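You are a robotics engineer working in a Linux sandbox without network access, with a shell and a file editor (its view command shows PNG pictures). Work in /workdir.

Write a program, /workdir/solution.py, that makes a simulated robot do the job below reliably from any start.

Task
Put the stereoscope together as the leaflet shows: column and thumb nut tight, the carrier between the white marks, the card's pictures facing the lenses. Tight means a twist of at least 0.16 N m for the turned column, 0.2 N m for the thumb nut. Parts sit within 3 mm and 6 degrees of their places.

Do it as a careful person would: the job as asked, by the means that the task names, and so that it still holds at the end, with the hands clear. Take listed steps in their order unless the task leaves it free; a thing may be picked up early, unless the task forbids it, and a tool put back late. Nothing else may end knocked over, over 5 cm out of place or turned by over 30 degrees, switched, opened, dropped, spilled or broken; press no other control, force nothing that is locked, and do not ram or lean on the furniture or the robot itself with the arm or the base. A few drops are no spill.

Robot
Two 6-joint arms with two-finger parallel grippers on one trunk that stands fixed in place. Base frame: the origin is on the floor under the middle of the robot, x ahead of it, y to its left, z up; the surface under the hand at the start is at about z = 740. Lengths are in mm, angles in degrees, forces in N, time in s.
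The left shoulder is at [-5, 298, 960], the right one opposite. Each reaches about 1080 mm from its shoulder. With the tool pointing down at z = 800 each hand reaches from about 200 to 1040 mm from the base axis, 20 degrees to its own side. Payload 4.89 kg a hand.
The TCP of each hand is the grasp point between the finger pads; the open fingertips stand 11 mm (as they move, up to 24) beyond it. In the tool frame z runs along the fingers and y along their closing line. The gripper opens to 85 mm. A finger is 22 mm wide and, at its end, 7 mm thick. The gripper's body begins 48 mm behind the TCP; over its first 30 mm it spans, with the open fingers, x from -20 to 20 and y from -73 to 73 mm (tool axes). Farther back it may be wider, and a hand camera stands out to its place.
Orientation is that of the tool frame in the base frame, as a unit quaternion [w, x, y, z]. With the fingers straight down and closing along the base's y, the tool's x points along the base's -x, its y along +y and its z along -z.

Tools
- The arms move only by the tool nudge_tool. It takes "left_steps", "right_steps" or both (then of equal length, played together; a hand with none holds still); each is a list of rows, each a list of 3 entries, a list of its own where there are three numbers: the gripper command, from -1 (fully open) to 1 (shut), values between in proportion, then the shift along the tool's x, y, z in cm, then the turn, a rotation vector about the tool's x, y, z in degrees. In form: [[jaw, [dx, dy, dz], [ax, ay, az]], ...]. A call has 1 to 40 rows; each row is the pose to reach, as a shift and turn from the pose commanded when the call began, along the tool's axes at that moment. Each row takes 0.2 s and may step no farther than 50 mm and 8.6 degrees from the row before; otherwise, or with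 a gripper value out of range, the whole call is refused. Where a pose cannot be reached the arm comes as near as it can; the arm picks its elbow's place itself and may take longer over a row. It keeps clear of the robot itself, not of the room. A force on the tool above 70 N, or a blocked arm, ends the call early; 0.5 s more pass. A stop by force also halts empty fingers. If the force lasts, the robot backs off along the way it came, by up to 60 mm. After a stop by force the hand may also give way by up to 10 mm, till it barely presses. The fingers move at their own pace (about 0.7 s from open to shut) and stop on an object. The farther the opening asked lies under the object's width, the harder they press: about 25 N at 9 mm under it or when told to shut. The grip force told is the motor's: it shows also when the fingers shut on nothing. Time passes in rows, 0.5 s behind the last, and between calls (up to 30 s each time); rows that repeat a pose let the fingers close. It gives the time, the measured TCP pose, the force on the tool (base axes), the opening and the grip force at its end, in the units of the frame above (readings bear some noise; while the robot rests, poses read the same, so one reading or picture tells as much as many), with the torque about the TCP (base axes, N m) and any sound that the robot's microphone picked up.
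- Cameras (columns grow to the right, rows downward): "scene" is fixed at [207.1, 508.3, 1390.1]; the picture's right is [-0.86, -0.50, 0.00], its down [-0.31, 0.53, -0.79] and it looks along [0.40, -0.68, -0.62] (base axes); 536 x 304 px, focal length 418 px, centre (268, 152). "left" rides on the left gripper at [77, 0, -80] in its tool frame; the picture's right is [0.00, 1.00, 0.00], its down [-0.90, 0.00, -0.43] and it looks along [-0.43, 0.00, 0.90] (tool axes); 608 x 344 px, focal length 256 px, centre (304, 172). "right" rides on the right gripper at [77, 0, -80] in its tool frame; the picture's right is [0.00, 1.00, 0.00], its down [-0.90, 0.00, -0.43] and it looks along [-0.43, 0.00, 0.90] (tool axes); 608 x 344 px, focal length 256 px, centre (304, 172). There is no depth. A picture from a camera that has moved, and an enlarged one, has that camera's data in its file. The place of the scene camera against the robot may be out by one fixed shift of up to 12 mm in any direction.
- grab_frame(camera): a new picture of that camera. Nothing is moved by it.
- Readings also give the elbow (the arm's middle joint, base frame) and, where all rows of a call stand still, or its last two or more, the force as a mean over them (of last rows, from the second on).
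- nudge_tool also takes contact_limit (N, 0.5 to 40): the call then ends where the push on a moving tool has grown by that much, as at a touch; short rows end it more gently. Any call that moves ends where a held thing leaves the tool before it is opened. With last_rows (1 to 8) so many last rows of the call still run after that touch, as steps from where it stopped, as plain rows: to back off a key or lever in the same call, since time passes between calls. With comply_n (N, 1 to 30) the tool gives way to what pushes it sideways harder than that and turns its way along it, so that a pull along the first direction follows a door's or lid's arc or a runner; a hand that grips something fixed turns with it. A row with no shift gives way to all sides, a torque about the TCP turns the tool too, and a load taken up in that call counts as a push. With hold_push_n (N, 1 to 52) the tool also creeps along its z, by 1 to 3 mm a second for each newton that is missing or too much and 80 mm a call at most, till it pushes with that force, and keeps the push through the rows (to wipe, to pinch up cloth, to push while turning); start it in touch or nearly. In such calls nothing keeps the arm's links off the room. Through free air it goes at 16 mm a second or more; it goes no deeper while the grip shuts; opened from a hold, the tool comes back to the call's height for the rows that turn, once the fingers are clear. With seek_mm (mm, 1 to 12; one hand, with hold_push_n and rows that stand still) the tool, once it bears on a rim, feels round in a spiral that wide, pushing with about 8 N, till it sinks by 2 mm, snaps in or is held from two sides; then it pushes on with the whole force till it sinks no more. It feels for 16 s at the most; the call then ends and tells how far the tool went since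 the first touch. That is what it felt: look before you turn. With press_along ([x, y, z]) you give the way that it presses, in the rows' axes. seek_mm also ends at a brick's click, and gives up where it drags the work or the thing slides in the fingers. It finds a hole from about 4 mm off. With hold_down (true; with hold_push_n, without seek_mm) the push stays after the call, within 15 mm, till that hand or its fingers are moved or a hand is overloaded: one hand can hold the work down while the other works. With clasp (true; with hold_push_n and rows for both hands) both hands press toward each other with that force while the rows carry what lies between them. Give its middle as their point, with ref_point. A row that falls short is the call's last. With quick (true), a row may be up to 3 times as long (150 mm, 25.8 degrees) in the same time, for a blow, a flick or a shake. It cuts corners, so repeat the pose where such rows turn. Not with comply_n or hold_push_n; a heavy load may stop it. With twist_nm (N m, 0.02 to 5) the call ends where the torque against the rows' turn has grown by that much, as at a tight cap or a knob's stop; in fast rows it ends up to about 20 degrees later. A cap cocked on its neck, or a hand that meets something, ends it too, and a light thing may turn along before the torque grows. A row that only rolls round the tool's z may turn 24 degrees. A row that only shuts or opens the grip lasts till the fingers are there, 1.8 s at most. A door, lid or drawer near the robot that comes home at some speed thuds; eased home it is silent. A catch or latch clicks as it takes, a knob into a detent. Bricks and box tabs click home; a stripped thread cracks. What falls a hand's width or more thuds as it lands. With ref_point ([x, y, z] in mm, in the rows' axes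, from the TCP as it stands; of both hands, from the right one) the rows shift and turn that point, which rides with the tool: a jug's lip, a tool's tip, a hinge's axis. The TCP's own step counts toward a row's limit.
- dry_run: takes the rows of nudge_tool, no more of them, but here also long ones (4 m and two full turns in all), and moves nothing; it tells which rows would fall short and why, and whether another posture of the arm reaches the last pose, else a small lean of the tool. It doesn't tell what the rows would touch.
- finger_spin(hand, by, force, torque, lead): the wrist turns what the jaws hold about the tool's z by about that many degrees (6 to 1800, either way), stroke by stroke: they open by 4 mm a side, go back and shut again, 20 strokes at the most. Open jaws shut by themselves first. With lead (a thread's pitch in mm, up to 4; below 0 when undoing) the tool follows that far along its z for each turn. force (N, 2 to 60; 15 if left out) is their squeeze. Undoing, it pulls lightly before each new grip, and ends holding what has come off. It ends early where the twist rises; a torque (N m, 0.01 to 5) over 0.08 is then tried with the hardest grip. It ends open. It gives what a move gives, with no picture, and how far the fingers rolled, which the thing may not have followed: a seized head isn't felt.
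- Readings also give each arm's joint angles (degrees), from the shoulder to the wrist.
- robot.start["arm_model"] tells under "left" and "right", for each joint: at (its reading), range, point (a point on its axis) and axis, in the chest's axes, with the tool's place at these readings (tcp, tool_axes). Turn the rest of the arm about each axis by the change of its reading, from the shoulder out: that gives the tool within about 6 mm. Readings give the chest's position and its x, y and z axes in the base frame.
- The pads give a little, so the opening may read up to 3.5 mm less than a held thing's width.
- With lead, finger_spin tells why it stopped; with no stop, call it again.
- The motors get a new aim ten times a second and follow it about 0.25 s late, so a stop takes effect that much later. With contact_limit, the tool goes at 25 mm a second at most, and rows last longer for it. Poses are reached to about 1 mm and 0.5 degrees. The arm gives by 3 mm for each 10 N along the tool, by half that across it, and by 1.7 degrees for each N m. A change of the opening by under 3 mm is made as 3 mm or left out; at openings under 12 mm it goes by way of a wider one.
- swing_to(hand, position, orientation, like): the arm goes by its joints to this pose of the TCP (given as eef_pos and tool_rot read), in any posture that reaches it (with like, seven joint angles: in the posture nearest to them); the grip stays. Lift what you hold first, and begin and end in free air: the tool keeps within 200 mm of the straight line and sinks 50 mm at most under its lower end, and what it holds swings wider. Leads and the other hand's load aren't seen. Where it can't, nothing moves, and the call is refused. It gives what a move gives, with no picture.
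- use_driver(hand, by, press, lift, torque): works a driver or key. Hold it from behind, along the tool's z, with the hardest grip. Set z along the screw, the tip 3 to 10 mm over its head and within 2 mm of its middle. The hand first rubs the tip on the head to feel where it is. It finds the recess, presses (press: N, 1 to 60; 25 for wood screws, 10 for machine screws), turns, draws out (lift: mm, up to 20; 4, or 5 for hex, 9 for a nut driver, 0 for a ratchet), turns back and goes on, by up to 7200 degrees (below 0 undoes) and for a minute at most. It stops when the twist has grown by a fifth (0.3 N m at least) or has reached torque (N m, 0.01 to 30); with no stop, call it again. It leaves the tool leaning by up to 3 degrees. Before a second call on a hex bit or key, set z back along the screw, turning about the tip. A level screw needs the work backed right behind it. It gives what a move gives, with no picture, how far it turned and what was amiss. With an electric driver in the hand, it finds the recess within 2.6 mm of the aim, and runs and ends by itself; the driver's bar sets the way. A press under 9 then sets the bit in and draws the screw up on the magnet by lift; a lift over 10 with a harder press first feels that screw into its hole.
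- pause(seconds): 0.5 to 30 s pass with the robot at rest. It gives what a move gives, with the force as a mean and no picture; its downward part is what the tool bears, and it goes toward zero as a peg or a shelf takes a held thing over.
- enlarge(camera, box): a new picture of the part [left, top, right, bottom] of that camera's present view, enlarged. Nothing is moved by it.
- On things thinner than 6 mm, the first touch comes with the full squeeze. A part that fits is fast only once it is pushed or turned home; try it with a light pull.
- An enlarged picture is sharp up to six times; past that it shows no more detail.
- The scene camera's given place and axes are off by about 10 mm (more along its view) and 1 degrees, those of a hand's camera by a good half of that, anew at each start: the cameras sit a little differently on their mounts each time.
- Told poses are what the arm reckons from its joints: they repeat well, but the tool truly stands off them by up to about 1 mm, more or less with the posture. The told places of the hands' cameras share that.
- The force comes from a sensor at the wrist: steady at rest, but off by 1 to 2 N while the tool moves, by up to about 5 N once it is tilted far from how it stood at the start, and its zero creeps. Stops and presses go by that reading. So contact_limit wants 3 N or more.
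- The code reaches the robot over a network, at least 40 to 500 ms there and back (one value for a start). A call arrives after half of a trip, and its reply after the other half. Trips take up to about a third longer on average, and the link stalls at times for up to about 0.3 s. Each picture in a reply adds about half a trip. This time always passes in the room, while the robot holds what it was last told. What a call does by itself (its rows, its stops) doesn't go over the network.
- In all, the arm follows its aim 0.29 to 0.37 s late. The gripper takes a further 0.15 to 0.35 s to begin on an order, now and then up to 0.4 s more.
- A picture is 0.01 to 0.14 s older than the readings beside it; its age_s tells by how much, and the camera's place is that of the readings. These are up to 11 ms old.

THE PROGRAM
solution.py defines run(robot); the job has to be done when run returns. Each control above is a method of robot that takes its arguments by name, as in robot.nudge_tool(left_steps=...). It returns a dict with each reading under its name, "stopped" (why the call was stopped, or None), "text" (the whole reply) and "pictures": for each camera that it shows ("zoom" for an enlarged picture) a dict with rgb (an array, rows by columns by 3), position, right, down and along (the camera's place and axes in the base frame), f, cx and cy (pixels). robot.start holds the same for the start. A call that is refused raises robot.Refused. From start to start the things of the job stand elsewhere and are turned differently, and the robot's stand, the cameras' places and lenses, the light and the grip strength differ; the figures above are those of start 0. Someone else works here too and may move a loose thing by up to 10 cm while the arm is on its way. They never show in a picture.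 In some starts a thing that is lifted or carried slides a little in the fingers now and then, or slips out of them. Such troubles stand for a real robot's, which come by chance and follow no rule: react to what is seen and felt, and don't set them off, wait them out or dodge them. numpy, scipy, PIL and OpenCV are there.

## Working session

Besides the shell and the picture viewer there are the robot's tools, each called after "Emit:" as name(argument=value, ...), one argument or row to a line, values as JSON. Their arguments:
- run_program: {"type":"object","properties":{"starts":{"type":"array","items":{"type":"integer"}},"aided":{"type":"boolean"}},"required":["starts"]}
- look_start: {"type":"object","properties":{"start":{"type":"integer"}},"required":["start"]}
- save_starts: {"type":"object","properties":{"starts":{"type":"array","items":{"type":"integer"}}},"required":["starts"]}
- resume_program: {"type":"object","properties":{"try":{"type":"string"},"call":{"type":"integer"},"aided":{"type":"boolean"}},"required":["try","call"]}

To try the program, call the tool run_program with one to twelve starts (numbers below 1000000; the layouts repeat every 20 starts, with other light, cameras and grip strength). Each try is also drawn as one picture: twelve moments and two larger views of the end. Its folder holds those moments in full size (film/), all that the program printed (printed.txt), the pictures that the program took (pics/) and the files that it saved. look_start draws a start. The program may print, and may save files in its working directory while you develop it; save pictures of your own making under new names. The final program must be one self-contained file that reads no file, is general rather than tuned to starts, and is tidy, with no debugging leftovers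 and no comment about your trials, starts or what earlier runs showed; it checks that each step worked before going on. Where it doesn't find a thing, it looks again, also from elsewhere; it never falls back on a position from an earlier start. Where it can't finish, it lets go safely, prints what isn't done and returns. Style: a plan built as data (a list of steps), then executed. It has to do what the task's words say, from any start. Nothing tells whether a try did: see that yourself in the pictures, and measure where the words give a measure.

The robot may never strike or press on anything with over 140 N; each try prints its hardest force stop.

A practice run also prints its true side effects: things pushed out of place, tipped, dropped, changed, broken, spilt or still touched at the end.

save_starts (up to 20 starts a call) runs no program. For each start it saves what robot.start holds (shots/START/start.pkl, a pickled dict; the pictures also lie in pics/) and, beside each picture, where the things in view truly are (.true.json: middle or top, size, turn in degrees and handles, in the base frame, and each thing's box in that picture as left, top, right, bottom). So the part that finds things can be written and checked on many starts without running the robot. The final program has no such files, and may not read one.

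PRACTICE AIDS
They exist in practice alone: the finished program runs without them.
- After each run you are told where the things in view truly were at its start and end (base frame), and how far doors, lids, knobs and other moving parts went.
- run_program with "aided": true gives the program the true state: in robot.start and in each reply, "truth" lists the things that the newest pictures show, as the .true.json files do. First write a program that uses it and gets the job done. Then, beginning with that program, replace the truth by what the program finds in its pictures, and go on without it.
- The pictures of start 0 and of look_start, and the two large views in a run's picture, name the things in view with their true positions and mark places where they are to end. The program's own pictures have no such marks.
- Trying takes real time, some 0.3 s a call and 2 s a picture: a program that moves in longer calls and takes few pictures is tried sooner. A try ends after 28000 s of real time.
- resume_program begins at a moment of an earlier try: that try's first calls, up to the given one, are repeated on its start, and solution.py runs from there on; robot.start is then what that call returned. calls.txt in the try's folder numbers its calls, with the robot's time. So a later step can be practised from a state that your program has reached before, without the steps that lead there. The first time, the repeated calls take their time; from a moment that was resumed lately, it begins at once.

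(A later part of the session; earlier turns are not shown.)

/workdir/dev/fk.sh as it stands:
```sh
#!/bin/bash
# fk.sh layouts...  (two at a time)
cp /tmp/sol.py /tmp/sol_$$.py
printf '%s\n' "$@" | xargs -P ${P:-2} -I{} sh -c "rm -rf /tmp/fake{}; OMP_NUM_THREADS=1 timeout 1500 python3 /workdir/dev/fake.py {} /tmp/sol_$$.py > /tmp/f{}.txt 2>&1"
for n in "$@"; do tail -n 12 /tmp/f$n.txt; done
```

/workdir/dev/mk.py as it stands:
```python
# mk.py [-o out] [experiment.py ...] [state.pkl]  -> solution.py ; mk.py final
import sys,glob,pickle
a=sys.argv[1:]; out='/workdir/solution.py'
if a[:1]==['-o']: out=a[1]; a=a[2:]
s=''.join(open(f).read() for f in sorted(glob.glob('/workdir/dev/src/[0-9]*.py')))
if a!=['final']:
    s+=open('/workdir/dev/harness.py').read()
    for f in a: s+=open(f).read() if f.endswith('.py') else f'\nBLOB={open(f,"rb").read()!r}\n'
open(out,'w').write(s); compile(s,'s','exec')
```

```bash
cd /workdir; cat dev/src/60_job.py
```

```text
# ----------------------------------------------------------------------------------------------------------------
# The job
# ----------------------------------------------------------------------------------------------------------------

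# Rounds of places (x, y, bearing) from which the table is looked over; the later ones are for what is still missing.
LOOKOUTS = [[(450, -150, 0), (450, -350, 0), (700, -320, 0), (790, -280, -20), (720, -250, -90), (720, -20, 60),
             (620, 150, -80), (450, 60, 0)],
            [(420, -60, -100), (400, -280, 100), (560, -380, -50), (600, -200, 120), (800, -120, 0), (700, 100, 20)]]
LARGEST_FIRST = ['foot', 'holder', 'leaflet', 'rail', 'hood', 'nut', 'column', 'carrier', 'board', 'fin', 'card',
                 'lens 1', 'lens 2']
# Rounds of offsets at which a part is tried on its seat; its grip and its base are looked at before each round.
TRIALS = [[(0, 0)], [(0, 0), (0.9, 0), (-0.9, 0), (0, 0.7), (0, -0.7)], [(0, 0), (1.8, 0), (-1.8, 0), (0, 1.4), (0, -1.4)],
          [(1, 1), (-1, -1), (1, -1), (-1, 1), (0, 0)]]
ATTEMPTS = 16


class Job(Bench):
    """Carries out the plan, and keeps track of the steps that are done."""

    def __init__(self, robot):
        super().__init__(robot)
        self.done, self.bearing, self.surveyed, self.handled = [], 0.0, False, None

    @property
    def pending(self):
        return next((step for step in PLAN if step not in self.done), None)

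    def seat(self, step):
        return seat_of(step, self.bodies, self.bearing)

    def survey(self):
        """Finds everything that is not yet fitted, and the foot with what is."""
        if not self.right.pads:
            wall = Scan([self.right.first_view]).wall()
            self.room.wall = wall + 10 if wall else min(-500.0, self.right.pose[1, 3] - 90)
            self.calibrate(self.right)
        fitted = [name for name in STEPS if STEPS[name] in self.done or self.is_up(STEPS[name])]
        missing = sorted((name for name in LARGEST_FIRST if name not in fitted), key=lambda name: name == self.handled)
        views = []
        for lookouts in LOOKOUTS:
            self.right.set_fingers(0)
            for x, y, bearing in lookouts:
                self.travel(self.right, [shift(x - back, y + back, 1100) @ turn(z=bearing) @ DOWN for back in (0, 60, 120)])
                views.append(self.picture(self.right))
            scan = Scan(views)
            self.room.wall = scan.wall() or self.room.wall
            self.room.front = self.room.front or Scan(views, (180, -450), (420, 100)).front() or 0.0
            for source in (None, scan):
                for name in list(missing):
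                    if self.find(name, views, source, fitted, missing):
                        missing.remove(name)
            if not self.room.fences:
                guesses = [Guess(body, views, standing(body)) for body in self.bodies.values() if body.kind != 'leaflet']
                fit(self.right.pads + guesses, (3, 2, 1.2), self.right.mount)
            if not missing:
                break
        if 'leaflet' in self.bodies and not self.room.fences:
            self.room.fence_in()
        if not set(missing) <= self.bodies.keys():
            raise Trouble('not found: ' + ', '.join(missing))
        if self.handled in missing and apart(self.bodies[self.handled].pose, self.seat(STEPS[self.handled])) < 60:
            self.bodies[self.handled].pose = self.seat(STEPS[self.handled])
        self.surveyed = True

    def find(self, name, views, scan, fitted, missing):
        """Searches the views for one thing, and notes where it is; tells whether it was found.

        Without a scan it is only looked for where it was.
        """
        kind, earlier = name.split()[0], self.bodies.get(name)
        if scan is None and (earlier is None or name == self.handled):
            return False
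        known = [body for other, body in self.bodies.items() if other not in missing]
        for view in views:
            view.screens[:-1] = known
        allowed = functools.partial(self.room.has_space_for, known=known)
        poses = ([earlier.pose] if earlier else []) + (self.room.slots(kind, known) if scan else [])
        poses += [self.seat(STEPS[name])] if name == self.handled else []
        find = unmoved = best_find([Body(SHAPES[kind], pose, kind) for pose in poses], views, allowed, 0.1)
        if scan and (name == self.handled or not find.sure):
            groups = [candidates([scan.places(kind, rest)], views, allowed)
                      for rest in range(kind == 'card', len(rests(kind)))]
            find = max(find, best_find(itertools.chain(*groups), views, allowed), key=lambda f: f.rank)
        moved = not unmoved.likely or apart(find.body.pose, unmoved.body.pose) > 5
        if scan and earlier and kind in HOLDS and (moved or name == self.handled):
            find = self.find_fallen(earlier, find, views, known, allowed)
        if not (find.likely if scan else find.sure):
            return False
        if is_flat_card(kind, find.body.pose):
            find.body = read_card(find.body, views, (earlier or find.body).pose)
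        body = self.bodies[name] = replace(find.body, pose=straightened(kind, find.body.pose))
        if name == 'foot' and earlier and apart(body.pose, earlier.pose) > 3:
            self.move_along(fitted, shift(*(body.pose - earlier.pose)[:2, 3]))
        if name == 'foot' and 'rail' in fitted:
            self.follow_rail(views)
        return True

    def find_fallen(self, part, find, views, known, allowed):
        """Looks closely where a part was last, and where it now seems to be: it may lie on or against other things."""
        if find.sure and find.edges > (0.65 if min(b.clearance(find.body.balls()) for b in known) > 15 else 0.77):
            return find
        props = [body for body in self.bodies.values() if body is not part]
        tops = [body.pose[2, 3] + top for body in known if (top := dict(holder=16, rail=12).get(body.kind))]

        def borne(body):
            points = body.balls()
            rests_on_table = points[:, 2].min() < TABLE + 2 and not is_askew(body.kind, body.pose)
            return (rests_on_table or min(prop.clearance(points) for prop in props) < 6) and allowed(body)

        best, seeming = Find(None), [find.body] if find.likely else []
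        for spot in [part] + [body for body in seeming if apart(body.pose, part.pose) > 60]:
            middle, close = spot.middle[:2], []
            with contextlib.suppress(Trouble), self.room.wary():
                close = self.look_round(self.right, circle(part.shape.radius + 20, TABLE + 30, *middle), 4, margin=60)
            for view in close:
                view.screens[:-1] = known
            close += sorted(views, key=lambda view: norm(view.pixels(spot.middle) - view.centre))[:4]
            scans = [Scan(close, middle - 170, middle + 170, floor, known) for floor in [TABLE] + tops]
            streams = [scan.places(part.kind, posture) for scan in scans for posture in range(len(postures(part.kind)))]
            bodies = [body for body in seeming if apart(body.pose, spot.pose) <= 60]
            found = best_find(itertools.chain(bodies, candidates(streams, close, borne, 10)), close, allowed, eager=False)
            best = max(best, found, key=lambda f: f.rank)
            if best.sure:
                break
        return best

    def move_along(self, names, change):
        for name in names:
            self.bodies[name].pose = change @ self.bodies[name].pose

    def follow_rail(self, views):
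        """Finds which way the rail points on the column, and turns what stands on it along."""
        rail, axis = self.bodies['rail'], self.bodies['column'].pose
        scan = Scan(views, axis[:2, 3] - 200, axis[:2, 3] + 200, seat_height('rail'))
        near = itertools.islice((body for _, body in scan.places('rail') if apart(body.pose, axis) < 35), 3)
        bearings = [heading(body.pose[:3, 0]) + side for body in near for side in (0, 180)] + [heading(rail.pose[:3, 0])]
        trials = [replace(rail, pose=seat_of(STEPS['rail'], self.bodies, bearing)) for bearing in bearings]
        views = [view.without(rail) for view in views]
        share, best = max(((locate(trial, views, MOUNTED, 5), trial) for trial in trials), key=lambda r: r[0])
        if share < 0.4:
            raise Trouble('the rail does not show on the column')
        pose = levelled(best.pose, seat_height('rail'))
        self.move_along([step.part for step in PLAN[3:] if step in self.done], pose @ inv(rail.pose))
        rail.pose, self.bearing = pose, heading(pose[:3, 0])

    def choose_bearing(self):
        """The way the rail is to point so that every part can be put on with the least trouble."""

        def cost(bearing):
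            bodies, total = {name: replace(body) for name, body in self.bodies.items()}, 0.0
            for step in PLAN[1:]:
                part, seat = bodies[step.part], seat_of(step, bodies, bearing)
                others = [body for body in bodies.values() if body is not part] + self.room.fences
                fixed = [bodies[name] for name in ('leaflet', 'holder', 'card') if bodies[name] is not part]
                grasp = self.room.grasp(part, [seat], step.rise, others)
                detour = grasp or self.room.grasp(part, [seat], step.rise, others, start=seat)
                total += grasp.cost if grasp else detour.cost + 4 if detour else 50
                total += max(0.0, 38 - self.room.clearance(part.balls(seat), fixed)) / 4
                way_up = np.vstack([part.balls(raised(part.pose, height)) for height in (60, 100, 140)])
                aloft = [body for body in others if body.pose[2, 3] > TABLE + 90]
                total += 3 * (self.room.clearance(way_up, aloft) < 20)
                if grasp and aloft:
                    hand = placed(grasp.start @ grasp.tool, hand_balls(grasp.hold.approach))
                    total += max(0.0, 20 - min(body.clearance(hand) for body in aloft)) / 10
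                if step.part == 'nut':
                    bodies['rail'].pose = bodies['rail'].pose @ turn(z=-8)
                part.pose = seat
            return total

        costs = np.array([cost(bearing) for bearing in range(0, 360, 20)])
        return 20.0 * np.argmin(costs + 0.3 * np.minimum(np.roll(costs, 1) + np.roll(costs, -1), 60))

    def is_up(self, step):
        """Whether the step's part was last seen at its place, well seated or not."""
        if not {step.part, step.base} <= self.bodies.keys() or (step.base in STEPS and STEPS[step.base] not in self.done):
            return False
        pose = self.bodies[step.part].pose
        return apart(pose, self.bodies[step.base].pose @ shift(*step.seat)) < 25 and pose[2, 3] > seat_height(step.part) - 8

    def own_seat(self, step):
        """The seat of a part that is up; what can turn about the column's axis keeps its heading."""
        return seat_of(step, self.bodies, heading(self.bodies[step.part].pose[:3, 0]))

    def fits(self, step, slack=2.4):
        distance, twist = gap(self.own_seat(step), self.bodies[step.part].pose)
        return distance < slack and twist < 4.5

    def observe(self, step, views):
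        """Finds how a part that is up sits, with more views if these leave doubt; tells whether it is there at all."""
        part = self.bodies[step.part]
        for more in (0, 2):
            added = self.look_round(self.right, sights(part), more, [view.tool for view in views[-2:]])
            views = views + added
            seen = [view.without(part) for view in added or views]
            find = examine(replace(part, pose=self.own_seat(step)), seen, MOUNTED, 2)
            other = examine(part, seen, FREE, 8)
            find = other if other.edges > find.edges + 0.08 else find
            pose = straightened(part.kind, find.body.pose)
            seat = seat_of(step, self.bodies, heading(pose[:3, 0]))
            pose = min((pose @ t for t in likenesses(part.kind)), key=lambda likeness: gap(likeness, seat)[1])
            if find.likely and (more or max(gap(pose, seat)) < 2):
                part.pose = pose
                return True
        return False

    def measure(self, name, views, reach=6.0):
        """Fits a part that is in its place to close views."""
        body = self.bodies[name]
        confirm(body, views, STANDING if name == 'foot' else MOUNTED, reach)
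        body.pose = levelled(body.pose, seat_height(name))

    def look_at_base(self, step):
        """Measures the part on which the step's part is to sit; returns the views."""
        base, spot = self.bodies[step.base], self.seat(step)[:3, 3]
        first = step.base == 'foot'
        views = self.look_round(self.right, sights(base, spot, 50 if step.base == 'rail' else 110), 3 if first else 2)
        self.measure(step.base, views)
        if first:
            fit(self.right.pads + [Guess(base, views, STANDING)], (1.5, 1, 0.7), self.right.mount)
            self.measure(step.base, views, 2)
        return views

    def look_at_part(self, part, grasp, spread):
        """Measures a part before it is taken, from another side than the hand will come; returns the views."""
        if not grasp.arm.pads:
            self.calibrate(grasp.arm)
        views = self.look_round(grasp.arm, sights(part), 1, [grasp.start @ grasp.tool])
        find = examine(part, views, spread, 8)
        if not find.likely:
            views += self.look_round(grasp.arm, sights(part), 1, [views[0].tool], margin=25)
            find = examine(part, views, spread, 16)
        if not find.likely:
            raise Trouble(f'the {part.kind} is not where it was')
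        part.pose = find.body.pose
        return views

    def fetch(self, part, plan, spread):
        """Takes a part in the way that plan() gives, planning anew if it has moved; returns the grasp, if there is one."""
        for _ in range(3):
            grasp, before = plan(), part.pose
            if grasp is None:
                return None
            views = self.look_at_part(part, grasp, spread)
            if max(gap(before, part.pose)) < 3.5:
                self.take(part, replace(grasp, start=part.pose @ inv(before) @ grasp.start), views, spread)
                return grasp
        raise Trouble(f'the {part.kind} is somewhere else at each look')

    def stages(self, step):
        """Poses to which the step's part can be brought now, and from which it takes the fewest moves to its seat."""
        part, others = self.bodies[step.part], self.room.others(self.bodies[step.part])
        places = [p for p in self.room.stands(part) if self.room.grasp(part, [self.seat(step)], step.rise, others, start=p)]
        if not places:
            raise Trouble(f'no way was found to bring the {part.kind} to its place')
        places += [place @ tilt for place in places for tilt in TIPPED.get(part.kind, ())]
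        ground = self.room.open_ground(part)
        lying = [ground @ turn(z=yaw) @ rest for rest in rests(part.kind)[1:] for yaw in range(0, 360, 45)]
        for _ in range(2):
            if self.room.grasp(part, places, 30, others, fitting=False):
                break
            places = [p for p in lying if self.room.grasp(part, places, 30, others, fitting=False, start=p)]
        return places

    def restage(self, step):
        """Moves a part that lies badly, or out of the right arm's reach, toward where it can be taken for fitting.

        If no hand can get round it, it is slid into the open, or a flat card to the table's edge.
        """
        part, places = self.bodies[step.part], self.stages(step)

        def plan():
            return self.room.grasp(part, places, 30, self.room.others(part), fitting=False)

        if plan() is None:
            self.slide(part, *self.room.sweep(part, [self.seat(step)], step.rise) or self.room.drag(part))
            self.surveyed = False
        elif grasp := self.fetch(part, plan, standing(part)):
            self.lift_off(grasp.arm, 30)
            self.set_down(grasp.arm, grasp.end)
            part.pose, self.surveyed = grasp.end, not is_askew(part.kind, grasp.end)

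    def put_in(self, step, end, views):
        """Carries the held part over its seat, looks at both, and lowers it until it is in."""
        arm, part, base = self.right, self.right.load.body, self.bodies[step.base]
        relative = inv(base.pose) @ end
        witness = 'foot' if step.base == 'column' else step.base
        for trial, offsets in enumerate(TRIALS):
            waiting = base.pose @ shift(step.berth, 0, step.rise) @ relative
            self.check_grip(arm, waiting)
            if step.twist and angle(arm.load.grip[:3, 2], -UP) > 2.5:
                raise Trouble(f'the {part.kind} has tilted in the fingers')
            self.go(arm, [waiting @ inv(arm.load.grip)], contact_limit=6)
            views = views + [self.picture(arm, sights(self.bodies[witness], end[:3, 3], 65))]
            try:
                self.measure(witness, views, 2)
            except Trouble:
                views = self.look_at_base(step)
                continue
            seat = levelled(base.pose @ relative, end[2, 3])
            if self.room.room_at(arm, seat @ inv(arm.load.grip), arm.opening, self.room.others()) < 0:
                raise Trouble(f'the {part.kind} has slid too far in the fingers')
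            if self.insert(arm, seat, step.depth, step.slack, offsets):
                return
            if witness == 'foot' and trial > 1 and self.feel(arm, seat, step.depth, step.slack):
                return
        raise Trouble(f'the {part.kind} does not go in')

    def perform(self, step):
        """One step of the plan, or a move that prepares it; tells whether the step is done."""
        arm, part, up, self.handled = self.right, self.bodies[step.part], self.is_up(step), step.part
        if step.part == 'rail' and not up:
            self.bearing = self.choose_bearing()

        def plan():
            return self.room.grasp(part, [self.seat(step)], step.rise, self.room.others(part))

        views = self.look_at_base(step) if up or plan() else []
        if up and not self.observe(step, views):
            part.pose, self.handled = levelled(part.pose, TABLE), None
            raise Trouble(f'the {part.kind} is not on the {step.base}')
        seated = up and (self.fits(step, step.slack) if step.twist else self.fits(step))
        if seated and not step.twist:
            return True
        grasp = views and self.fetch(part, plan, FREE if up else standing(part))
        if not grasp:
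            self.restage(step)
            return False
        end, rolls = grasp.end, None
        if step.twist:
            position = (end @ grasp.tool)[:3, 3]
            rolls = self.room.rolls(arm, position, grasp.hold.width + 9, self.room.others())
            end = arm.rolled(position, -UP, rolls[0]) @ inv(grasp.tool)
        if not seated:
            self.lift_off(arm, step.rise)
            self.put_in(step, end, views)
        if step.twist:
            self.screw(arm, end, step.twist, rolls)
        self.release(arm, grasp.hold.approach)
        self.check(step)
        return True

    def check(self, step):
        """Looks whether the part that was just let go sits as it should."""
        part = self.bodies[step.part]
        if not self.observe(step, [self.picture(self.right, sights(part))]):
            raise Trouble(f'the {part.kind} does not show on the {step.base}')
        if not self.fits(step):
            raise Trouble(f'the {part.kind} does not sit well')
        if step.part == 'nut':
            self.follow_rail(self.look_round(self.right, sights(self.bodies['rail']), 2, margin=50))

    def inspect(self):
        """Looks the whole stereoscope over, and takes back the steps whose parts do not sit as they should."""
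        views = []
        for names, count in ((('hood', 'board', 'fin', 'nut'), 2), (('carrier', 'card'), 2), (('card',), 1)):
            views += self.look_round(self.right, np.vstack([sights(self.bodies[name]) for name in names]), count)
        self.measure('rail', views)
        self.done = PLAN[:3] + [step for step in PLAN[3:] if self.observe(step, views) and self.fits(step)]

    def work(self):
        """Goes through the plan, then inspects the result; after a mishap it finds everything anew and goes on."""
        attempts = collections.Counter()
        while True:
            step = self.pending
            attempts[step] += 1
            if attempts[step] > ATTEMPTS:
                return
            try:
                if not self.surveyed:
                    self.free_hands()
                    self.survey()
                if step is None:
                    self.inspect()
                    if len(self.done) == len(PLAN):
                        return
                elif self.perform(step):
                    self.done.append(step)
                    self.room.tried.clear()
            except Trouble as trouble:
                print(f'{step.part if step else "inspection"}: {trouble}')
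                self.surveyed = False

    def free_hands(self):
        for arm in self.room.arms:
            with contextlib.suppress(Trouble):
                self.let_go(arm)

    def finish(self):
        """Clears the hands away and tells how far the job got."""
        self.free_hands()
        for arm in self.room.arms:
            with contextlib.suppress(Trouble):
                self.park(arm)
        left = [step.part for step in PLAN if step not in self.done]
        print('Not done: ' + ', '.join(left) if left else 'The stereoscope is put together.')


def run(robot):
    job = Job(robot)
    try:
        job.work()
    finally:
        job.finish()
```

```bash
cd /workdir; cat dev/src/40_room.py
```

```text
# ----------------------------------------------------------------------------------------------------------------
# Planning: free ways, grips and viewpoints
# ----------------------------------------------------------------------------------------------------------------

NEIGHBOURS = Shape([box((-700, 300), (30, 700), (0, 40), 'air'), box((-700, 300), (160, 700), (0, 130), 'air'),
                    box((0, 300), (100, 700), (0, 270), 'air')], spacing=200)
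OVER_TABLE = Shape([box(1200, 1200, (0, 90), 'air')], spacing=500)
OVER_RAIL = Shape([box((-150, 170), 65, (0, 95), 'air')], spacing=200)
PARKED = dict(left=shift(380, 380, 1130) @ DOWN, right=shift(380, -340, 1130) @ DOWN)


def space(a, b):
    """The least distance between two sets of balls."""
    return (cdist(a[:, :3], b[:, :3]) - a[:, 3:] - b[:, 3]).min()


@dataclass
class Grasp:
    """How an arm takes a part (the part then lying at start), and the pose in which it is to leave it."""
    arm: Arm
    hold: Hold
    lean: float
    tool: np.ndarray
    start: np.ndarray
    end: np.ndarray
    cost: float


class Room:
    """What stands on the table, and where the arms may go."""
    HOVER, TRANSIT, SNUG, SAG = 70.0, 105.0, 1.4, 25.0
    # The room wanted on a way, at best and at least: from things, from the other arm, and under a load that has slid.
    MARGINS = (13.5, 13.5, 3), (6, 13.5, -10)

    def __init__(self, arms):
        self.arms, self.bodies, self.fences = arms, {}, []
        self.wall, self.front, self.back = -1000.0, 0.0, 1200.0
        self.tried = collections.Counter()

    def fence_in(self):
        """Keeps the arms out of the place to the left of the parts, and from behind the leaflet."""
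        leaflet = self.bodies['leaflet'].balls()
        left = max(body.balls()[:, 1].max() for body in self.bodies.values())
        self.fences = [Body(NEIGHBOURS, shift(leaflet[:, 0].min(), left, TABLE))]
        self.back = leaflet[:, 0].max() + 10

    @contextlib.contextmanager
    def wary(self):
        """For a while, keeps the arms out of all places where a lost part may stand: on the table and on the rail."""
        fences, rails = self.fences, [body for body in self.bodies.values() if body.kind == 'rail']
        self.fences = fences + [Body(OVER_TABLE, shift(z=TABLE))] + [Body(OVER_RAIL, rail.pose) for rail in rails]
        try:
            yield
        finally:
            self.fences = fences

    def other(self, arm):
        return self.arms[1 - self.arms.index(arm)]

    def others(self, *left_out):
        busy = list(left_out) + [arm.load.body for arm in self.arms if arm.load]
        return [body for body in self.bodies.values() if body not in busy] + self.fences

    def clearance(self, balls, bodies):
        low, high = (balls[:, :3] - balls[:, 3:]).min(0), (balls[:, :3] + balls[:, 3:]).max(0)
        near = [b for b in bodies if norm(np.clip(b.middle, low, high) - b.middle) < b.shape.radius + 40]
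        table = (np.maximum(balls[:, 2] - TABLE, self.front - balls[:, 0]) - balls[:, 3]).min()
        return min([table, low[1] - self.wall - 10, self.back - high[0]] + [body.clearance(balls) for body in near])

    def room_at(self, arm, pose, opening, bodies, cargo=()):
        """How much room there is round an arm, its hand and its cargo (balls in the tool frame) at a pose."""
        links = arm.links(pose)
        if links is None:
            return -100.0
        hand = placed(pose, np.vstack([hand_balls(round(opening)), *cargo]))
        return min(self.clearance(links, bodies) - 3, self.clearance(hand, bodies))

    def room_below(self, arm, pose, bodies):
        """How much room would be left round the arm's load at a pose if it slid down in the fingers."""
        return self.clearance(placed(raised(pose, -self.SAG), arm.cargo), bodies) if arm.load else 40.0

    def route(self, arm, goal):
        """Poses that lead the arm and what it holds to the goal, or None."""
        bodies, cargo = self.others(), arm.cargo
        still = self.other(arm).bulk(self.other(arm).pose)

        def room(pose):
            return np.array([self.room_at(arm, pose, arm.opening, bodies, [cargo]), space(arm.bulk(pose), still),
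                             self.room_below(arm, pose, bodies)])

        def above(pose, height):
            pose = raised(pose, max(0.0, height - pose[2, 3]))
            inward = unit((arm.base - pose[:3, 3]) * (1, 1, 0))
            return next((p for p in (shift(*inward * d) @ pose for d in range(0, 200, 20)) if arm.links(p) is not None),
                        pose)

        def wanted(pose):
            return np.min([margins] + [least for at, least in ends if apart(at, pose) < 80], 0)

        if room(goal)[0] < -2:
            return None
        start = above(arm.pose, 0)
        ends = [(pose, np.maximum(room(pose), (-20, -20, -50)) - 1.5) for pose in (start, goal)]
        hanging = np.vstack([hand_balls(round(arm.opening)), cargo])
        low = max(TABLE + self.TRANSIT + pose[2, 3] - placed(pose, hanging)[:, 2].min() for pose in (start, goal))
        low = low if apart(start, goal) > 120 else 0.0
        top = max(start[2, 3], goal[2, 3], low)
        centre = arm.rolled(np.array([560, arm.base[1] * 0.45, 1120]), -UP, (arm.roll(start) + arm.roll(goal)) / 2)
        detours = [[above(start, h), above(goal, h)] for h in (low, top, top + 40, top + 90, top + 150, top + 220)]
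        detours += [[above(start, h), centre, above(goal, h)] for h in (top + 40, 1060, 1130)]
        backed = [pose @ shift(z=-100) for pose in (start, goal)]
        detours += [[backed[0], above(backed[0], h), above(backed[1], h), backed[1]] for h in (top + 90, top + 220)]
        detours += [[shift(*way) @ start, above(shift(*way) @ start, h), above(goal, h)]
                    for distance in (50, 100) for way in circle(distance, 0, sides=8) for h in (top + 10, top + 90)]
        for margins, detour in itertools.product(self.MARGINS, detours):
            corners = [start] + detour + [goal]
            legs = [(a, b) for a, b in zip(corners, corners[1:]) if max(gap(a, b)) > 0.5] or [(start, goal)]
            if all((room(pose) >= wanted(pose)).all() for a, b in legs for pose in arm.swing(a, b, 16, 6)):
                legs = [(arm.pose, start)] + legs if apart(arm.pose, start) > 1 else legs
                return [pose for a, b in legs for pose in arm.swing(a, b, *((36, 7) if arm.load else (44, 14))) + [b]]
        return None

    def handling_cost(self, arm, hold, tool, part, pose, rise, bodies):
        """The cost of gripping or releasing a part at a pose and moving it up from there, or None if that won't go."""
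        at = straightened(part.kind, pose) @ tool
        lean, slant, least = angle(at[:3, 2], -UP), abs(at[2, 1]), 40.0
        if lean > 62 or (slant > 0.62 and not hold.prise) or any(arm.links(raised(at, h)) is None for h in (0, rise)):
            return None
        parked = self.other(arm).bulk(PARKED[self.other(arm).side])
        if space(arm.bulk(raised(at @ shift(z=-self.HOVER), 170)), parked) < 15:
            return None
        itself = [] if hold.inside else [replace(part, pose=pose)]
        for there, opening, near in ((at, hold.approach, bodies + itself), (at, hold.width, bodies),
                                     (at @ shift(z=-self.HOVER), hold.approach, bodies),
                                     (at @ shift(z=-self.HOVER / 2), hold.approach, bodies),
                                     (raised(at, rise / 2), hold.width, bodies), (raised(at, rise), hold.width, bodies)):
            least = min(least, self.room_at(arm, there, opening, near))
            if least < self.SNUG:
                return None
        return lean / 60 + max(0.0, lean - 45) / 25 + 3 * slant + (arm.roll(at) / 200) ** 2 + max(0.0, 5 - least) / 20

    def grasp(self, part, ends, rise, bodies, fitting=True, start=None):
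        """The best way to bring a part from where it lies to one of the poses in ends, or None.

        Fitting is left to the right arm, and to the holds that are made for it. Ways that were tried count as worse.
        """
        start, turns, best = part.pose if start is None else start, likenesses(part.kind), None
        holds = [hold for hold in HOLDS[part.kind]
                 if (hold.fitting or not fitting) and (not hold.prise or is_flat_card(part.kind, start))]
        options = [(hold.cost + hold.fitting * abs(lean) / 60 + (arm.side == 'left') + 0.3 * self.tried[arm, hold, lean],
                    arm, hold, lean, flip) for arm in self.arms[:1 if fitting else 2] for hold in holds
                   for lean in hold.leans for flip in (SIDES if len(turns) == 1 else [1])]
        for cost, arm, hold, lean, flip in sorted(options, key=lambda option: option[0]):
            if best and cost > best.cost - 0.3:
                break
            tool, chosen = hold.tool(lean, flip), []
            for poses, there in (([start], hold.way_in(tool)[0]), (ends, tool)):
                rated = [(self.handling_cost(arm, hold, there, part, p @ t, rise, bodies), p @ t)
                         for p in poses for t in turns]
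                rated = [r for r in rated if r[0] is not None]
                if not rated:
                    break
                chosen.append(min(rated, key=lambda r: r[0]))
            else:
                total = cost + chosen[0][0] + chosen[1][0]
                if not best or total < best.cost:
                    best = Grasp(arm, hold, lean, tool, chosen[0][1], chosen[1][1], total)
        return best

    def rolls(self, arm, position, opening, bodies):
        """The widest range over which the last joint can turn a hand that points down there."""
        free = [(self.room_at(arm, arm.rolled(position, -UP, roll), opening, bodies) > self.SNUG, roll)
                for roll in range(-160, 161, 10)]
        runs = [[roll for _, roll in run] for is_free, run in itertools.groupby(free, lambda f: f[0]) if is_free]
        widest = max(runs, key=len, default=[])
        if len(widest) < 8:
            raise Trouble('there is no room to turn the hand')
        return widest[0], widest[-1]

    def open_ground(self, part):
        """A place on the table for the part, with much room round it."""
        taken = np.vstack([body.balls() for body in self.others(part)])[:, :2]
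        grid = np.array(list(itertools.product(range(440, 741, 20), np.arange(self.wall + 240, 60, 20))))
        room = cdist(grid, taken).min(1) - part.shape.radius
        return shift(*grid[np.argmax(np.minimum(room, 70) - 0.08 * norm(grid - (570, -150), axis=1))], TABLE)

    def can_slide(self, arm, opening, poses, bodies):
        """Whether a hand can come down on the first of the poses, go through them all and draw back from the last."""
        hovers = [raised(pose, 13) @ shift(z=-self.HOVER * share) for pose in (poses[0], poses[-1]) for share in (0, 0.5, 1)]
        return (all(self.room_at(arm, pose, opening, bodies) > 5 for pose in hovers)
                and all(self.room_at(arm, pose, opening, bodies) > self.SNUG for pose in poses))

    def drag(self, part):
        """How to slide a cramped part into the open: an arm, its opening, and its poses with the tips on the part."""
        bodies, balls = self.others(part), part.balls()
        taken = np.vstack([apply(body.pose, body.shape.skin[::5]) for body in bodies if body not in self.fences])
        room = np.clip(min(body.clearance(balls) for body in bodies), -1, 3) - 2

        def openness(way):
            points = balls[:, :3] + way
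            free = cdist(points, taken, w=(1, 1, 0.05)).min()
            return (min(70, free, (points[:, 1].min() - self.wall) / 2, points[:, 0].min() - 360)
                    - 0.1 * norm(way) - 0.08 * norm(points[:, :2].mean(0) - (570, -150)))

        ways = sorted(np.vstack([circle(distance, 0, sides=16) for distance in (60, 100, 150)]), key=openness)[:-25:-1]
        ways = [way for way in ways if all(body.clearance(balls + np.r_[way * share, 0]) > room
                                           for share in np.linspace(0.1, 1, 10) for body in bodies)]
        top = apply(part.pose, part.shape.skin[part.shape.skin_normals @ part.pose[2, :3] > 0.85])
        top = top[np.argsort(norm(top[:, :2] - part.middle[:2], axis=1))]
        options = itertools.product(ways[:5], top[:len(top) // 2:1 + len(top) // 8], (0, 30, 45, 58), self.arms)
        for way, spot, lean, arm in sorted(options, key=lambda option: self.tried[option[2:]] // 2):
            for bearing, roll in itertools.product(range(0, 360, 30), (0, 180, 90, -90) if lean else [0]):
                axes = turn(z=bearing) @ turn(y=lean) @ DOWN @ turn(z=roll)
                tips = placed(axes, hand_balls(0)[hand_balls(0)[:, 3] == 1])[:, :3] - UP
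                pose = shift(*spot - tips[tips[:, 2] < tips[:, 2].min() + 0.3].mean(0)) @ axes
                poses = [pose] + between(pose, shift(*way) @ pose, 20)
                if part.clearance(placed(raised(pose, 3), hand_balls(0))) > 0 and self.can_slide(arm, 0, poses, bodies):
                    self.tried[lean, arm] += 1
                    return arm, 0, [poses[0], poses[-1]]
        raise Trouble(f'there is no way to get at the {part.kind}')

    def sweep(self, card, ends, rise):
        """Like drag, but it brings one end of a card that lies on the table over the front edge; None if that won't go."""
        arm, bodies, start, opening = self.arms[0], self.others(card), floor_under(card.kind, card.pose), 80
        if not is_flat_card(card.kind, card.pose) or start[2, 3] > TABLE + 4:
            return None
        start, lying = levelled(start, TABLE), inv(start) @ card.pose
        goals = [shift(self.front + 24, y, TABLE) @ turn(z=90 * side) for y in range(-450, 101, 50) for side in SIDES]
        goals = [goal for goal in goals if self.grasp(card, ends, rise, bodies, start=goal @ lying)]
        corners = [start[:2, 3], *itertools.product(np.arange(self.front + 70, 800, 70), range(-520, 101, 70))]
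        ways = [(start, frame((*corner, TABLE), pose[:3, :3]), goal) for goal in goals for corner in corners
                for pose in (start, start @ from_vector(to_vector(inv(start) @ goal) / 2), goal)]

        def effort(way):
            """The card turns with the fingertips only while it also travels."""
            legs = [gap(*way[:2]), gap(*way[1:])]
            return sum(length + 2 * swing + 2 * max(0.0, 3.5 * swing - length) for length, swing in legs)

        for way, flip in itertools.product(sorted(ways, key=effort), (0, 180)):
            tool = shift(y=32 * way[2][0, 1], z=fingertip(opening) + 2) @ turn(z=flip) @ DOWN
            poses = [start] + between(*way[:2], 20) + between(*way[1:], 20)
            if (self.can_slide(arm, opening, [pose @ tool for pose in poses], bodies)
                    and all(self.clearance(card.balls(raised(pose @ lying, 5)), bodies) > 4 for pose in poses)):
                return arm, opening, [pose @ tool for pose in way]
        return None

    def slots(self, kind, others):
        """The poses in the holder that are meant for such a part and are free."""
        if kind not in SLOTS or 'holder' not in self.bodies:
            return []
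        poses = [self.bodies['holder'].pose @ t @ shift(*slot) for t in likenesses('holder') for slot in SLOTS[kind]]
        return [pose for pose in poses if all(apart(pose, body.pose) > 60 for body in others if body.kind in SLOTS)]

    def has_space_for(self, body, known):
        """Whether a body can be at its pose, with the known ones where they are."""
        points = body.balls()
        slotted = any(apart(slot, body.pose) < 8 and abs(slot - body.pose)[2, 3] < 4 for slot in self.slots(body.kind, []))
        solid = [other for other in known if body.kind != 'foot' and not (slotted and other.kind == 'holder')]
        return (points[:, 1].min() > self.wall - 10 and points[:, 0].max() < 1200 and points[:, 2].min() > TABLE - 7
                and body.middle[0] > self.front
                and (body.kind != 'leaflet' or points[:, 0].min() > 700)
                and not any(overlap(body, other) for other in solid + self.fences))

    def stands(self, part):
        """Upright poses in which a part can be put aside."""
        if part.kind == 'card':
            return self.slots('card', [])[:1]
        ground = self.open_ground(part)
        return [ground @ turn(z=yaw) for yaw in range(0, 360 // TURNS.get(part.kind, 1), 30)]

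    def showing_places(self, arm, near):
        """Tool poses near a given one at which the held part hangs over, and shows against, the bare table."""
        bodies, cargo = self.others(), arm.cargo

        def cost(pose):
            points, total = apply(pose, cargo[:, :3]), gap(pose, near)[0] / 450
            for eye, weight in (((pose @ CAMERA)[:3, 3], 1.0), (raised(pose, 1000)[:3, 3], 0.4)):
                behind = eye + (points - eye) * (eye[2] - TABLE - 1) / np.maximum(eye[2] - points[:, 2:], 10)
                total += weight * hidden(behind, eye, bodies).mean()
            return total

        ways = [way for height in (15, 60) for r in (0, 50, 100) for way in circle(r, height, sides=8 if r else 1)]
        poses = sorted((shift(*way) @ near for way in ways), key=cost)
        return (pose for pose in poses if self.room_at(arm, pose, arm.opening, bodies, [cargo]) > 18
                and self.room_below(arm, pose, bodies) > 5)

    def viewpoints(self, arm, points, earlier=()):
        """Tool poses from which the arm's camera sees the points well and from a new side, the best first.

        A thin upright thing is best seen on its face.
        """
        middle = (points.min(0) + points.max(0)) / 2
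        distance = max(210.0, 1.5 * norm(points - middle, axis=1).max())
        bodies, rated = self.others(), []
        face = np.linalg.eigh(np.cov(points[:, :2].T))[1][:, 0]
        face *= np.ptp(points[:, :2] @ face) < 10
        screens = [body for body in self.bodies.values() if body.clearance(np.c_[points[::5], 0 * points[::5, 0]]) > 1.2]

        def slant(tool):
            sideways = unit(middle - (tool @ CAMERA)[:3, 3]) * (1, 1, 0)
            return sideways / max(0.43, norm(sideways))

        for bearing, lean, extra in itertools.product(range(0, 360, 30), (0, -20, 16), (0, 80, 160)):
            axes = turn(z=bearing) @ DOWN @ turn(y=lean)
            along = (axes @ CAMERA)[:3, 2]
            eye = middle - along * (distance + extra)
            pose = shift(*(eye - (axes @ CAMERA)[:3, 3])) @ axes
            if arm.links(pose) is not None:
                novelty = min([0.7 * abs(np.cross(slant(pose), slant(tool))[2]) + 0.15 * norm(slant(pose) - slant(tool)) ** 2
                               for tool in earlier] + [1.1])
                effort = abs(arm.roll(pose) - arm.roll(arm.pose)) / 400 + abs(lean) / 100 + extra / 200
                effort += 0.6 * (novelty < 0.03)
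                rated.append((effort - novelty - 1.5 * abs(along[:2] @ face) + 2 * hidden(points, eye, screens).mean(), pose))
        for _, pose in sorted(rated, key=lambda r: r[0]):
            if self.room_at(arm, pose, arm.opening, bodies, [arm.cargo]) > 15:
                yield pose
```

```bash
cd /workdir; cat dev/src/50_bench.py
```

```text
# ----------------------------------------------------------------------------------------------------------------
# Looking, moving, taking and setting down
# ----------------------------------------------------------------------------------------------------------------

GRIPPED = (1.5, 0.4, 1.5, 0.8, 1.5, 0.8)
UNMOVED = (0.15, 0.4, 0.15, 0.8, 0.15, 0.8)
SLID = (0.15, 0.4, 8, 0.8, 4, 0.8)


def sights(body, near=None, radius=45.0):
    """Points just off a body's upper skin: all over it, or round a place."""
    shape = body.shape
    points, normals = apply(body.pose, shape.skin + shape.skin_normals), shape.skin_normals @ body.pose[2, :3]
    keep = (normals > -0.5) & (near is None or norm(points[:, :2] - near[:2], axis=1) < radius)
    return points[keep][::1 + keep.sum() // 120]


def confirm(body, views, spread, reach=6.0):
    """Fits a body to close views, of which the newest must show it too; it is an error if it is not there."""
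    before = body.pose
    if locate(body, views, spread, reach) < 0.4 or edge_share(body, views[-1:]) < 0.27:
        body.pose = before
        raise Trouble(f'the {body.kind} is not where it was')


class Bench:
    """The two arms at the table."""

    def __init__(self, robot):
        self.link = Link(robot)
        self.right, self.left = Arm(self.link, 'right'), Arm(self.link, 'left')
        self.room = Room([self.right, self.left])
        self.bodies = self.room.bodies

    def go(self, arm, goals, **options):
        """Takes the tool to the first of the goals to which there is a free way."""
        for goal in goals:
            if max(gap(arm.pose, goal)) < 1.5:
                return
            route = self.room.route(arm, goal)
            if route:
                arm.move(route + [goal], quick=arm.load is None, **options)
                if gap(arm.pose, goal)[0] > 6:
                    raise Trouble(f'the {arm.side} arm fell short')
                return
        raise Trouble(f'there is no free way for the {arm.side} arm')

    def park(self, arm):
        if gap(arm.pose, PARKED[arm.side])[0] > 20:
            self.go(arm, [PARKED[arm.side]])

    def travel(self, arm, goals):
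        """Moves one arm, with the other one parked."""
        self.park(self.room.other(arm))
        self.go(arm, goals)

    def picture(self, arm, points=None, margin=8.0):
        """A view of the points, or a whole one, from where the hand is."""
        if points is not None:
            points = np.vstack([points + (a * margin, b * margin, 0) for a in SIDES for b in SIDES])
        if arm.load:
            arm.load.body.pose = arm.pose @ arm.load.grip
        return arm.picture([replace(b) if arm.load and b is arm.load.body else b for b in self.bodies.values()], points)

    def look_round(self, arm, points, count, earlier=(), margin=12.0):
        """Views of the points from that many sides, other than those of the earlier tool poses."""
        views = []
        for _ in range(count):
            poses = self.room.viewpoints(arm, points, list(earlier) + [view.tool for view in views])
            self.travel(arm, itertools.islice(poses, 8))
            views.append(self.picture(arm, points, margin))
        return views

    def calibrate(self, arm):
        """Finds how a camera sits, from the finger pads at two openings, before another background if need be."""
        for bearing in (0, 40, -40):
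            self.travel(arm, [shift(450, PARKED[arm.side][1, 3] / 2, 1100) @ turn(z=bearing) @ DOWN])
            pads, fits = [], []
            for opening in (70, 30):
                arm.set_fingers(opening)
                body = Body(pad_shape(arm.opening), np.eye(4))
                view = arm.picture([], apply(arm.pose, [c + (0, s * 12, s * 8) for c in body.shape.corners for s in SIDES]))
                pads.append(Guess(body, [view.without(view.screens[-1]).from_tool()], (0.02, 0.05, 0.05, 0.02, 0.02, 0.02)))
            for start in itertools.product((0, -6, 6, -12, 12), (0, -6, 6), (0, -11, 11)):
                arm.mount.pose = shift(*start)
                fits.append((min(fit(pads, (7, 4, 2.5, 1.5, 0.8), arm.mount)), arm.mount.pose))
            arm.mount.pose = max(fits, key=lambda f: f[0])[1]
            if min(fit(pads, (3, 2, 1, 0.7), arm.mount)) > 0.55:
                arm.pads = pads
                return
        raise Trouble(f'the {arm.side} camera does not show the finger pads clearly')

    @staticmethod
    def fit_in_hand(arm, view, start, spread, reach=0.0):
        """The share of the held part's outline that a view shows near a pose in the hand, and the pose it has there.

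        A slide shows in the edges that run across the picture; the hood and the card have too few of those.
        """
        part = replace(arm.load.body, pose=start)
        guess = Guess(part, [view.from_tool((1, 1) if part.kind in ('hood', 'card') else (0.1, 3))], spread, arm.pinch)
        if reach:
            guess.search(reach, 5, (2, 4))
        return fit([guess], (2.0, 1.2, 0.8))[0], part.pose

    def check_grip(self, arm, near):
        """Looks at the held part near a pose of it, and follows it if it has slid."""
        load = arm.load
        self.travel(arm, itertools.islice(self.room.showing_places(arm, near @ inv(load.grip)), 4))
        view = self.picture(arm, sights(replace(load.body, pose=arm.pose @ load.grip)))
        if not arm.holds():
            raise Trouble(f'the {load.body.kind} has slipped out of the fingers')
        del view.screens[:-1]
        self.follow_slide(arm, view)

    def follow_slide(self, arm, view):
        """Finds how far the held part has slid down or swung. The card is seen edge on, where this does not show."""
        load = arm.load
        share, seen = self.fit_in_hand(arm, view, load.seen, SLID)
        for drop, swing in itertools.product((0, 18), (0, 8, -8, 16, -16, 24, -24)):
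            start = arm.pinch @ shift(z=drop) @ turn(y=swing) @ inv(arm.pinch) @ load.seen
            other = self.fit_in_hand(arm, view, start, SLID, 10)
            share, seen = other if other[0] > share + 0.04 else (share, seen)
            if share > 0.9 * load.share:
                break
        if share < 0.55 * load.share:
            raise Trouble(f'the {load.body.kind} does not show in the fingers as it should')
        moved = load.body.kind != 'card' and max(gap(seen, load.seen)) > 1.3
        if moved and share > self.fit_in_hand(arm, view, load.seen, UNMOVED)[0] + 0.12:
            load.grip, load.seen = seen @ inv(load.seen) @ load.grip, seen

    def take(self, part, grasp, views, spread):
        """Closes the fingers on a part; it is looked at again over it and when the fingers stand round it."""
        arm, hold, part.pose = grasp.arm, grasp.hold, grasp.start
        self.room.tried[arm, hold, grasp.lean] += 1
        entry, *prising = hold.way_in(grasp.tool)
        self.travel(arm, [straightened(part.kind, part.pose) @ entry @ shift(z=-Room.HOVER)])
        arm.set_fingers(hold.approach)
        views = views + [self.picture(arm, sights(part))]
        confirm(part, views, spread, 4)
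        goal = straightened(part.kind, part.pose) @ entry
        near = goal @ shift(z=-hold.reach - 10)
        if arm.play(between(arm.pose, near, 8) + between(near, goal, 2.5) + [goal], contact_limit=5)['stopped']:
            if gap(arm.pose, goal)[0] > 3:
                raise Trouble(f'the fingers met something on their way round the {part.kind}')
            goal = raised(goal, max(0.0, arm.pose[2, 3] - goal[2, 3]) + 1.2)
        arm.settle(goal)
        views.append(self.picture(arm, sights(part)))
        confirm(part, views, spread, 2)
        part.pose, free = straightened(part.kind, part.pose), arm.weigh()
        if prising:
            arm.move([part.pose @ pose for pose in prising + prising[-1:]], contact_limit=5)
            part.pose = part.pose @ turn(y=hold.prise)
        arm.set_fingers(0)
        if not max(0.9, hold.width - 5) < arm.opening < hold.width + 4:
            raise Trouble(f'the fingers did not close on the {part.kind}')
        view = self.picture(arm, sights(part))
        miss = to_vector(inv(part.pose @ grasp.tool) @ view.tool) * (1, 0, 1, 0, 1, 0)
        arm.load = Load(part, hold, part.pose, free, inv(grasp.tool @ from_vector(miss)))
        arm.load.share, seen = self.fit_in_hand(arm, view.without(part), arm.load.grip, GRIPPED)
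        arm.load.seen = seen if max(gap(seen, arm.load.grip)) < 3 else arm.load.grip

    @staticmethod
    def lift(arm, height):
        arm.move(between(arm.pose, raised(arm.pose, height), 8) + [raised(arm.pose, height)])

    def lift_off(self, arm, height):
        """Lifts the part that was just gripped; if anything hangs on it, both go back down."""
        start, kind = arm.pose, arm.load.body.kind
        self.lift(arm, height)
        if arm.weigh() - arm.load.free > (2.3 if kind in SLOTS else 4.0):
            arm.play(between(arm.pose, start, 2), contact_limit=6)
            self.release(arm, arm.load.hold.approach)
            raise Trouble(f'something hangs on the {kind}')

    @staticmethod
    def lower(arm, seat, depth):
        """Lowers the held part by depth onto its seat, until it touches; returns how far above the seat it is."""
        top = depth + 5
        start = raised(seat, top) @ inv(arm.load.grip)
        over = raised(start, max(0.0, arm.height_over(seat) - top))
        if not arm.play(between(arm.pose, over, 4, 2) + between(over, start, 3) + [start], contact_limit=5)['stopped']:
            arm.settle(start, arm.load.grip)
            middle = np.linspace(depth - 5, 4, int(max(0, np.ceil((depth - 9) / 2.3))))
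            heights = np.minimum.accumulate(np.r_[np.arange(top - 1, depth - 4.5, -1), middle, np.arange(3, -6, -1)])
            arm.play([raised(start, height - top) for height in heights], contact_limit=3.5)
        return arm.height_over(seat)

    def insert(self, arm, seat, depth, slack, offsets):
        """Tries the held part at offsets from its seat, across and along the closing line; tells whether it went in."""
        axes, highest = unit(arm.pose[:3, :2].T * (1, 1, 0)), 0.0
        for offset in offsets:
            height = self.lower(arm, shift(*offset @ axes) @ seat, depth)
            if height < max(slack, highest - 0.8 * depth):
                return True
            highest = max(highest, height)
            self.lift(arm, depth + 5)
        return False

    def feel(self, arm, seat, depth, slack):
        """Feels round for the way onto a stud; tells whether the held part went on."""
        self.lower(arm, seat, depth)
        arm.play([arm.pose] * 2, hold_push_n=6, seek_mm=3, press_along=(-UP @ arm.pose[:3, :3]).tolist())
        if arm.height_over(seat) < slack:
            return True
        self.lift(arm, depth + 5)
        return False

    @staticmethod
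    def release(arm, opening):
        """Opens the fingers and draws them back."""
        if arm.load:
            arm.load.body.pose, arm.load = arm.pose @ arm.load.grip, None
        arm.set_fingers(opening)
        away = arm.pose @ shift(z=-Room.HOVER)
        arm.move(between(arm.pose, away, 15) + [away])

    def set_down(self, arm, pose):
        """Stands the held part at a pose on the table or in a slot of the holder."""
        self.check_grip(arm, raised(pose, 30))
        self.go(arm, [raised(pose, 40) @ inv(arm.load.grip)], contact_limit=6)
        if arm.load.body.kind == 'card':
            self.insert(arm, pose, 10, 7, [(0, 0.7 * k) for k in (0, 1, -1, 2, -2, 3, -3, 4, -4, 0)])
        else:
            self.lower(arm, pose, 5)
        self.release(arm, arm.load.hold.approach)

    def slide(self, part, arm, opening, way):
        """Presses the fingertips on a part at the first pose of a way, and slides it along the others.

        The card is looked at once more, as the fingertips cannot tell it from the table.
        """
        touch = way[0]
        arm.set_fingers(opening)
        self.travel(arm, [raised(touch, 12) @ shift(z=-Room.HOVER)])
        if part.kind == 'card':
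            confirm(replace(part), [self.picture(arm, sights(part)).without(part)], standing(part), 10)
        arm.move(between(arm.pose, raised(touch, 12), 10), contact_limit=5)
        if not arm.play(between(arm.pose, raised(touch, -6), 1.5), contact_limit=3)['stopped']:
            raise Trouble('the fingertips met nothing to slide')
        poses = [pose @ inv(touch) @ arm.pose for a, b in zip(way, way[1:]) for pose in between(a, b, 4, 2)]
        arm.move([arm.pose] * 2 + poses, hold_push_n=6, press_along=(-UP @ arm.pose[:3, :3]).tolist())
        part.pose = way[-1] @ inv(touch) @ part.pose
        self.lift(arm, 15)

    def let_go(self, arm):
        """Frees a hand after a mishap. What it still holds goes back onto the table, by touch alone if need be."""
        if arm.load and arm.holds():
            place = origin = arm.load.origin
            if floor_under(arm.load.body.kind, origin)[2, 3] > TABLE + 3:
                place = min(self.room.stands(arm.load.body), key=lambda pose: gap(pose, origin)[1], default=origin)
            with contextlib.suppress(Trouble):
                self.lift(arm, max(5.0, min(70.0, TABLE + 230 - (arm.pose @ arm.load.grip)[2, 3])))
                return self.set_down(arm, place)
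        if arm.load and arm.holds():
            with contextlib.suppress(Trouble):
                self.travel(arm, [raised(place, 60) @ inv(arm.load.grip)])
            floor = raised(arm.pose, TABLE - 3 - placed(arm.pose, arm.cargo)[:, 2].min())
            arm.play(between(arm.pose, floor, 4), contact_limit=4)
            return self.release(arm, arm.load.hold.approach)
        if arm.load:
            arm.load.body.pose, arm.load = levelled(arm.pose @ arm.load.grip, TABLE), None
        if self.room.clearance(placed(arm.pose, hand_balls(round(arm.opening))), self.room.others()) < 20:
            self.release(arm, arm.opening + 12 if arm.aim < 1 < arm.opening else arm.aim)

    def screw(self, arm, seat, twist, rolls):
        """Turns the held part clockwise, stroke by stroke, until it takes the twist and a margin.

        The margin is cut each time that the fingers slip round the part first.
        """
        part, hold, height = arm.load.body, arm.load.hold, arm.height_over(seat)
        part.pose, arm.load = levelled(arm.pose @ arm.load.grip, seat[2, 3]), None
        low = (part.pose @ hold.tool(0, 1))[:3, 3]
        centre, zero = apply(inv(arm.pose), np.r_[low[:2], arm.pose[2, 3]]), arm.twist
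        margins, most = [0.07, 0.06, 0.04, 0.02], 0.0

        def stroke(by, pace, **options):
            count = int(np.ceil(by / pace))
            rows = [(0, 0, 0, 0, 0, by * i / count) for i in range(1, count + 1)]
            return arm.send(rows, ref_point=centre.tolist(), **options)['stopped']

        for _ in range(5 + int((max(height, 0) + 3) / PITCH * 360 / (rolls[1] - rolls[0] - 25))):
            start = arm.roll(arm.pose)
            snug = most > 0.12 or stroke(max(5.0, rolls[1] - 25 - start), 23.5 if height > 2.2 else 12,
                                         hold_push_n=6, twist_nm=0.14) or arm.twist - zero > 0.1
            for _ in range(min(20, int((rolls[1] - arm.roll(arm.pose)) / 3))) if snug else ():
                stroke(3, 3)
                most = max(most, arm.twist - zero)
                if most >= twist + margins[0]:
                    return
            margins = margins[1:] if most > 0.12 else margins
            if not margins:
                break
            height = max(0.0, height - (arm.roll(arm.pose) - start) / 360 * PITCH)
            arm.aim, by = hold.width + 9, rolls[0] - arm.roll(arm.pose)
            count, rise = int(np.ceil(abs(by) / 23.5)), (inv(arm.commanded) @ arm.pose)[2, 3]
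            arm.send([np.zeros(6)] + [(0, 0, rise, 0, 0, by * i / count) for i in range(count + 1)])
            zero, centre = arm.twist, np.zeros(3)
            arm.move([arm.rolled(low + UP * height, -UP, arm.roll(arm.pose))] * 2, opening=0)
            if arm.opening < hold.width - 5:
                raise Trouble(f'the {part.kind} has come off its thread')
        raise Trouble(f'the {part.kind} does not get tight')
```

```bash
cd /workdir; (python3 dev/mk.py -o /tmp/sol.py; dev/fk.sh 13 19) 2>&1 | tail -30
```

```text
The stereoscope is put together.
FAKE END 13 placed 10 sim 705 calls 354 pics 117 cpu 113 []
The stereoscope is put together.
FAKE END 19 placed 10 sim 758 calls 378 pics 124 cpu 118 []
```

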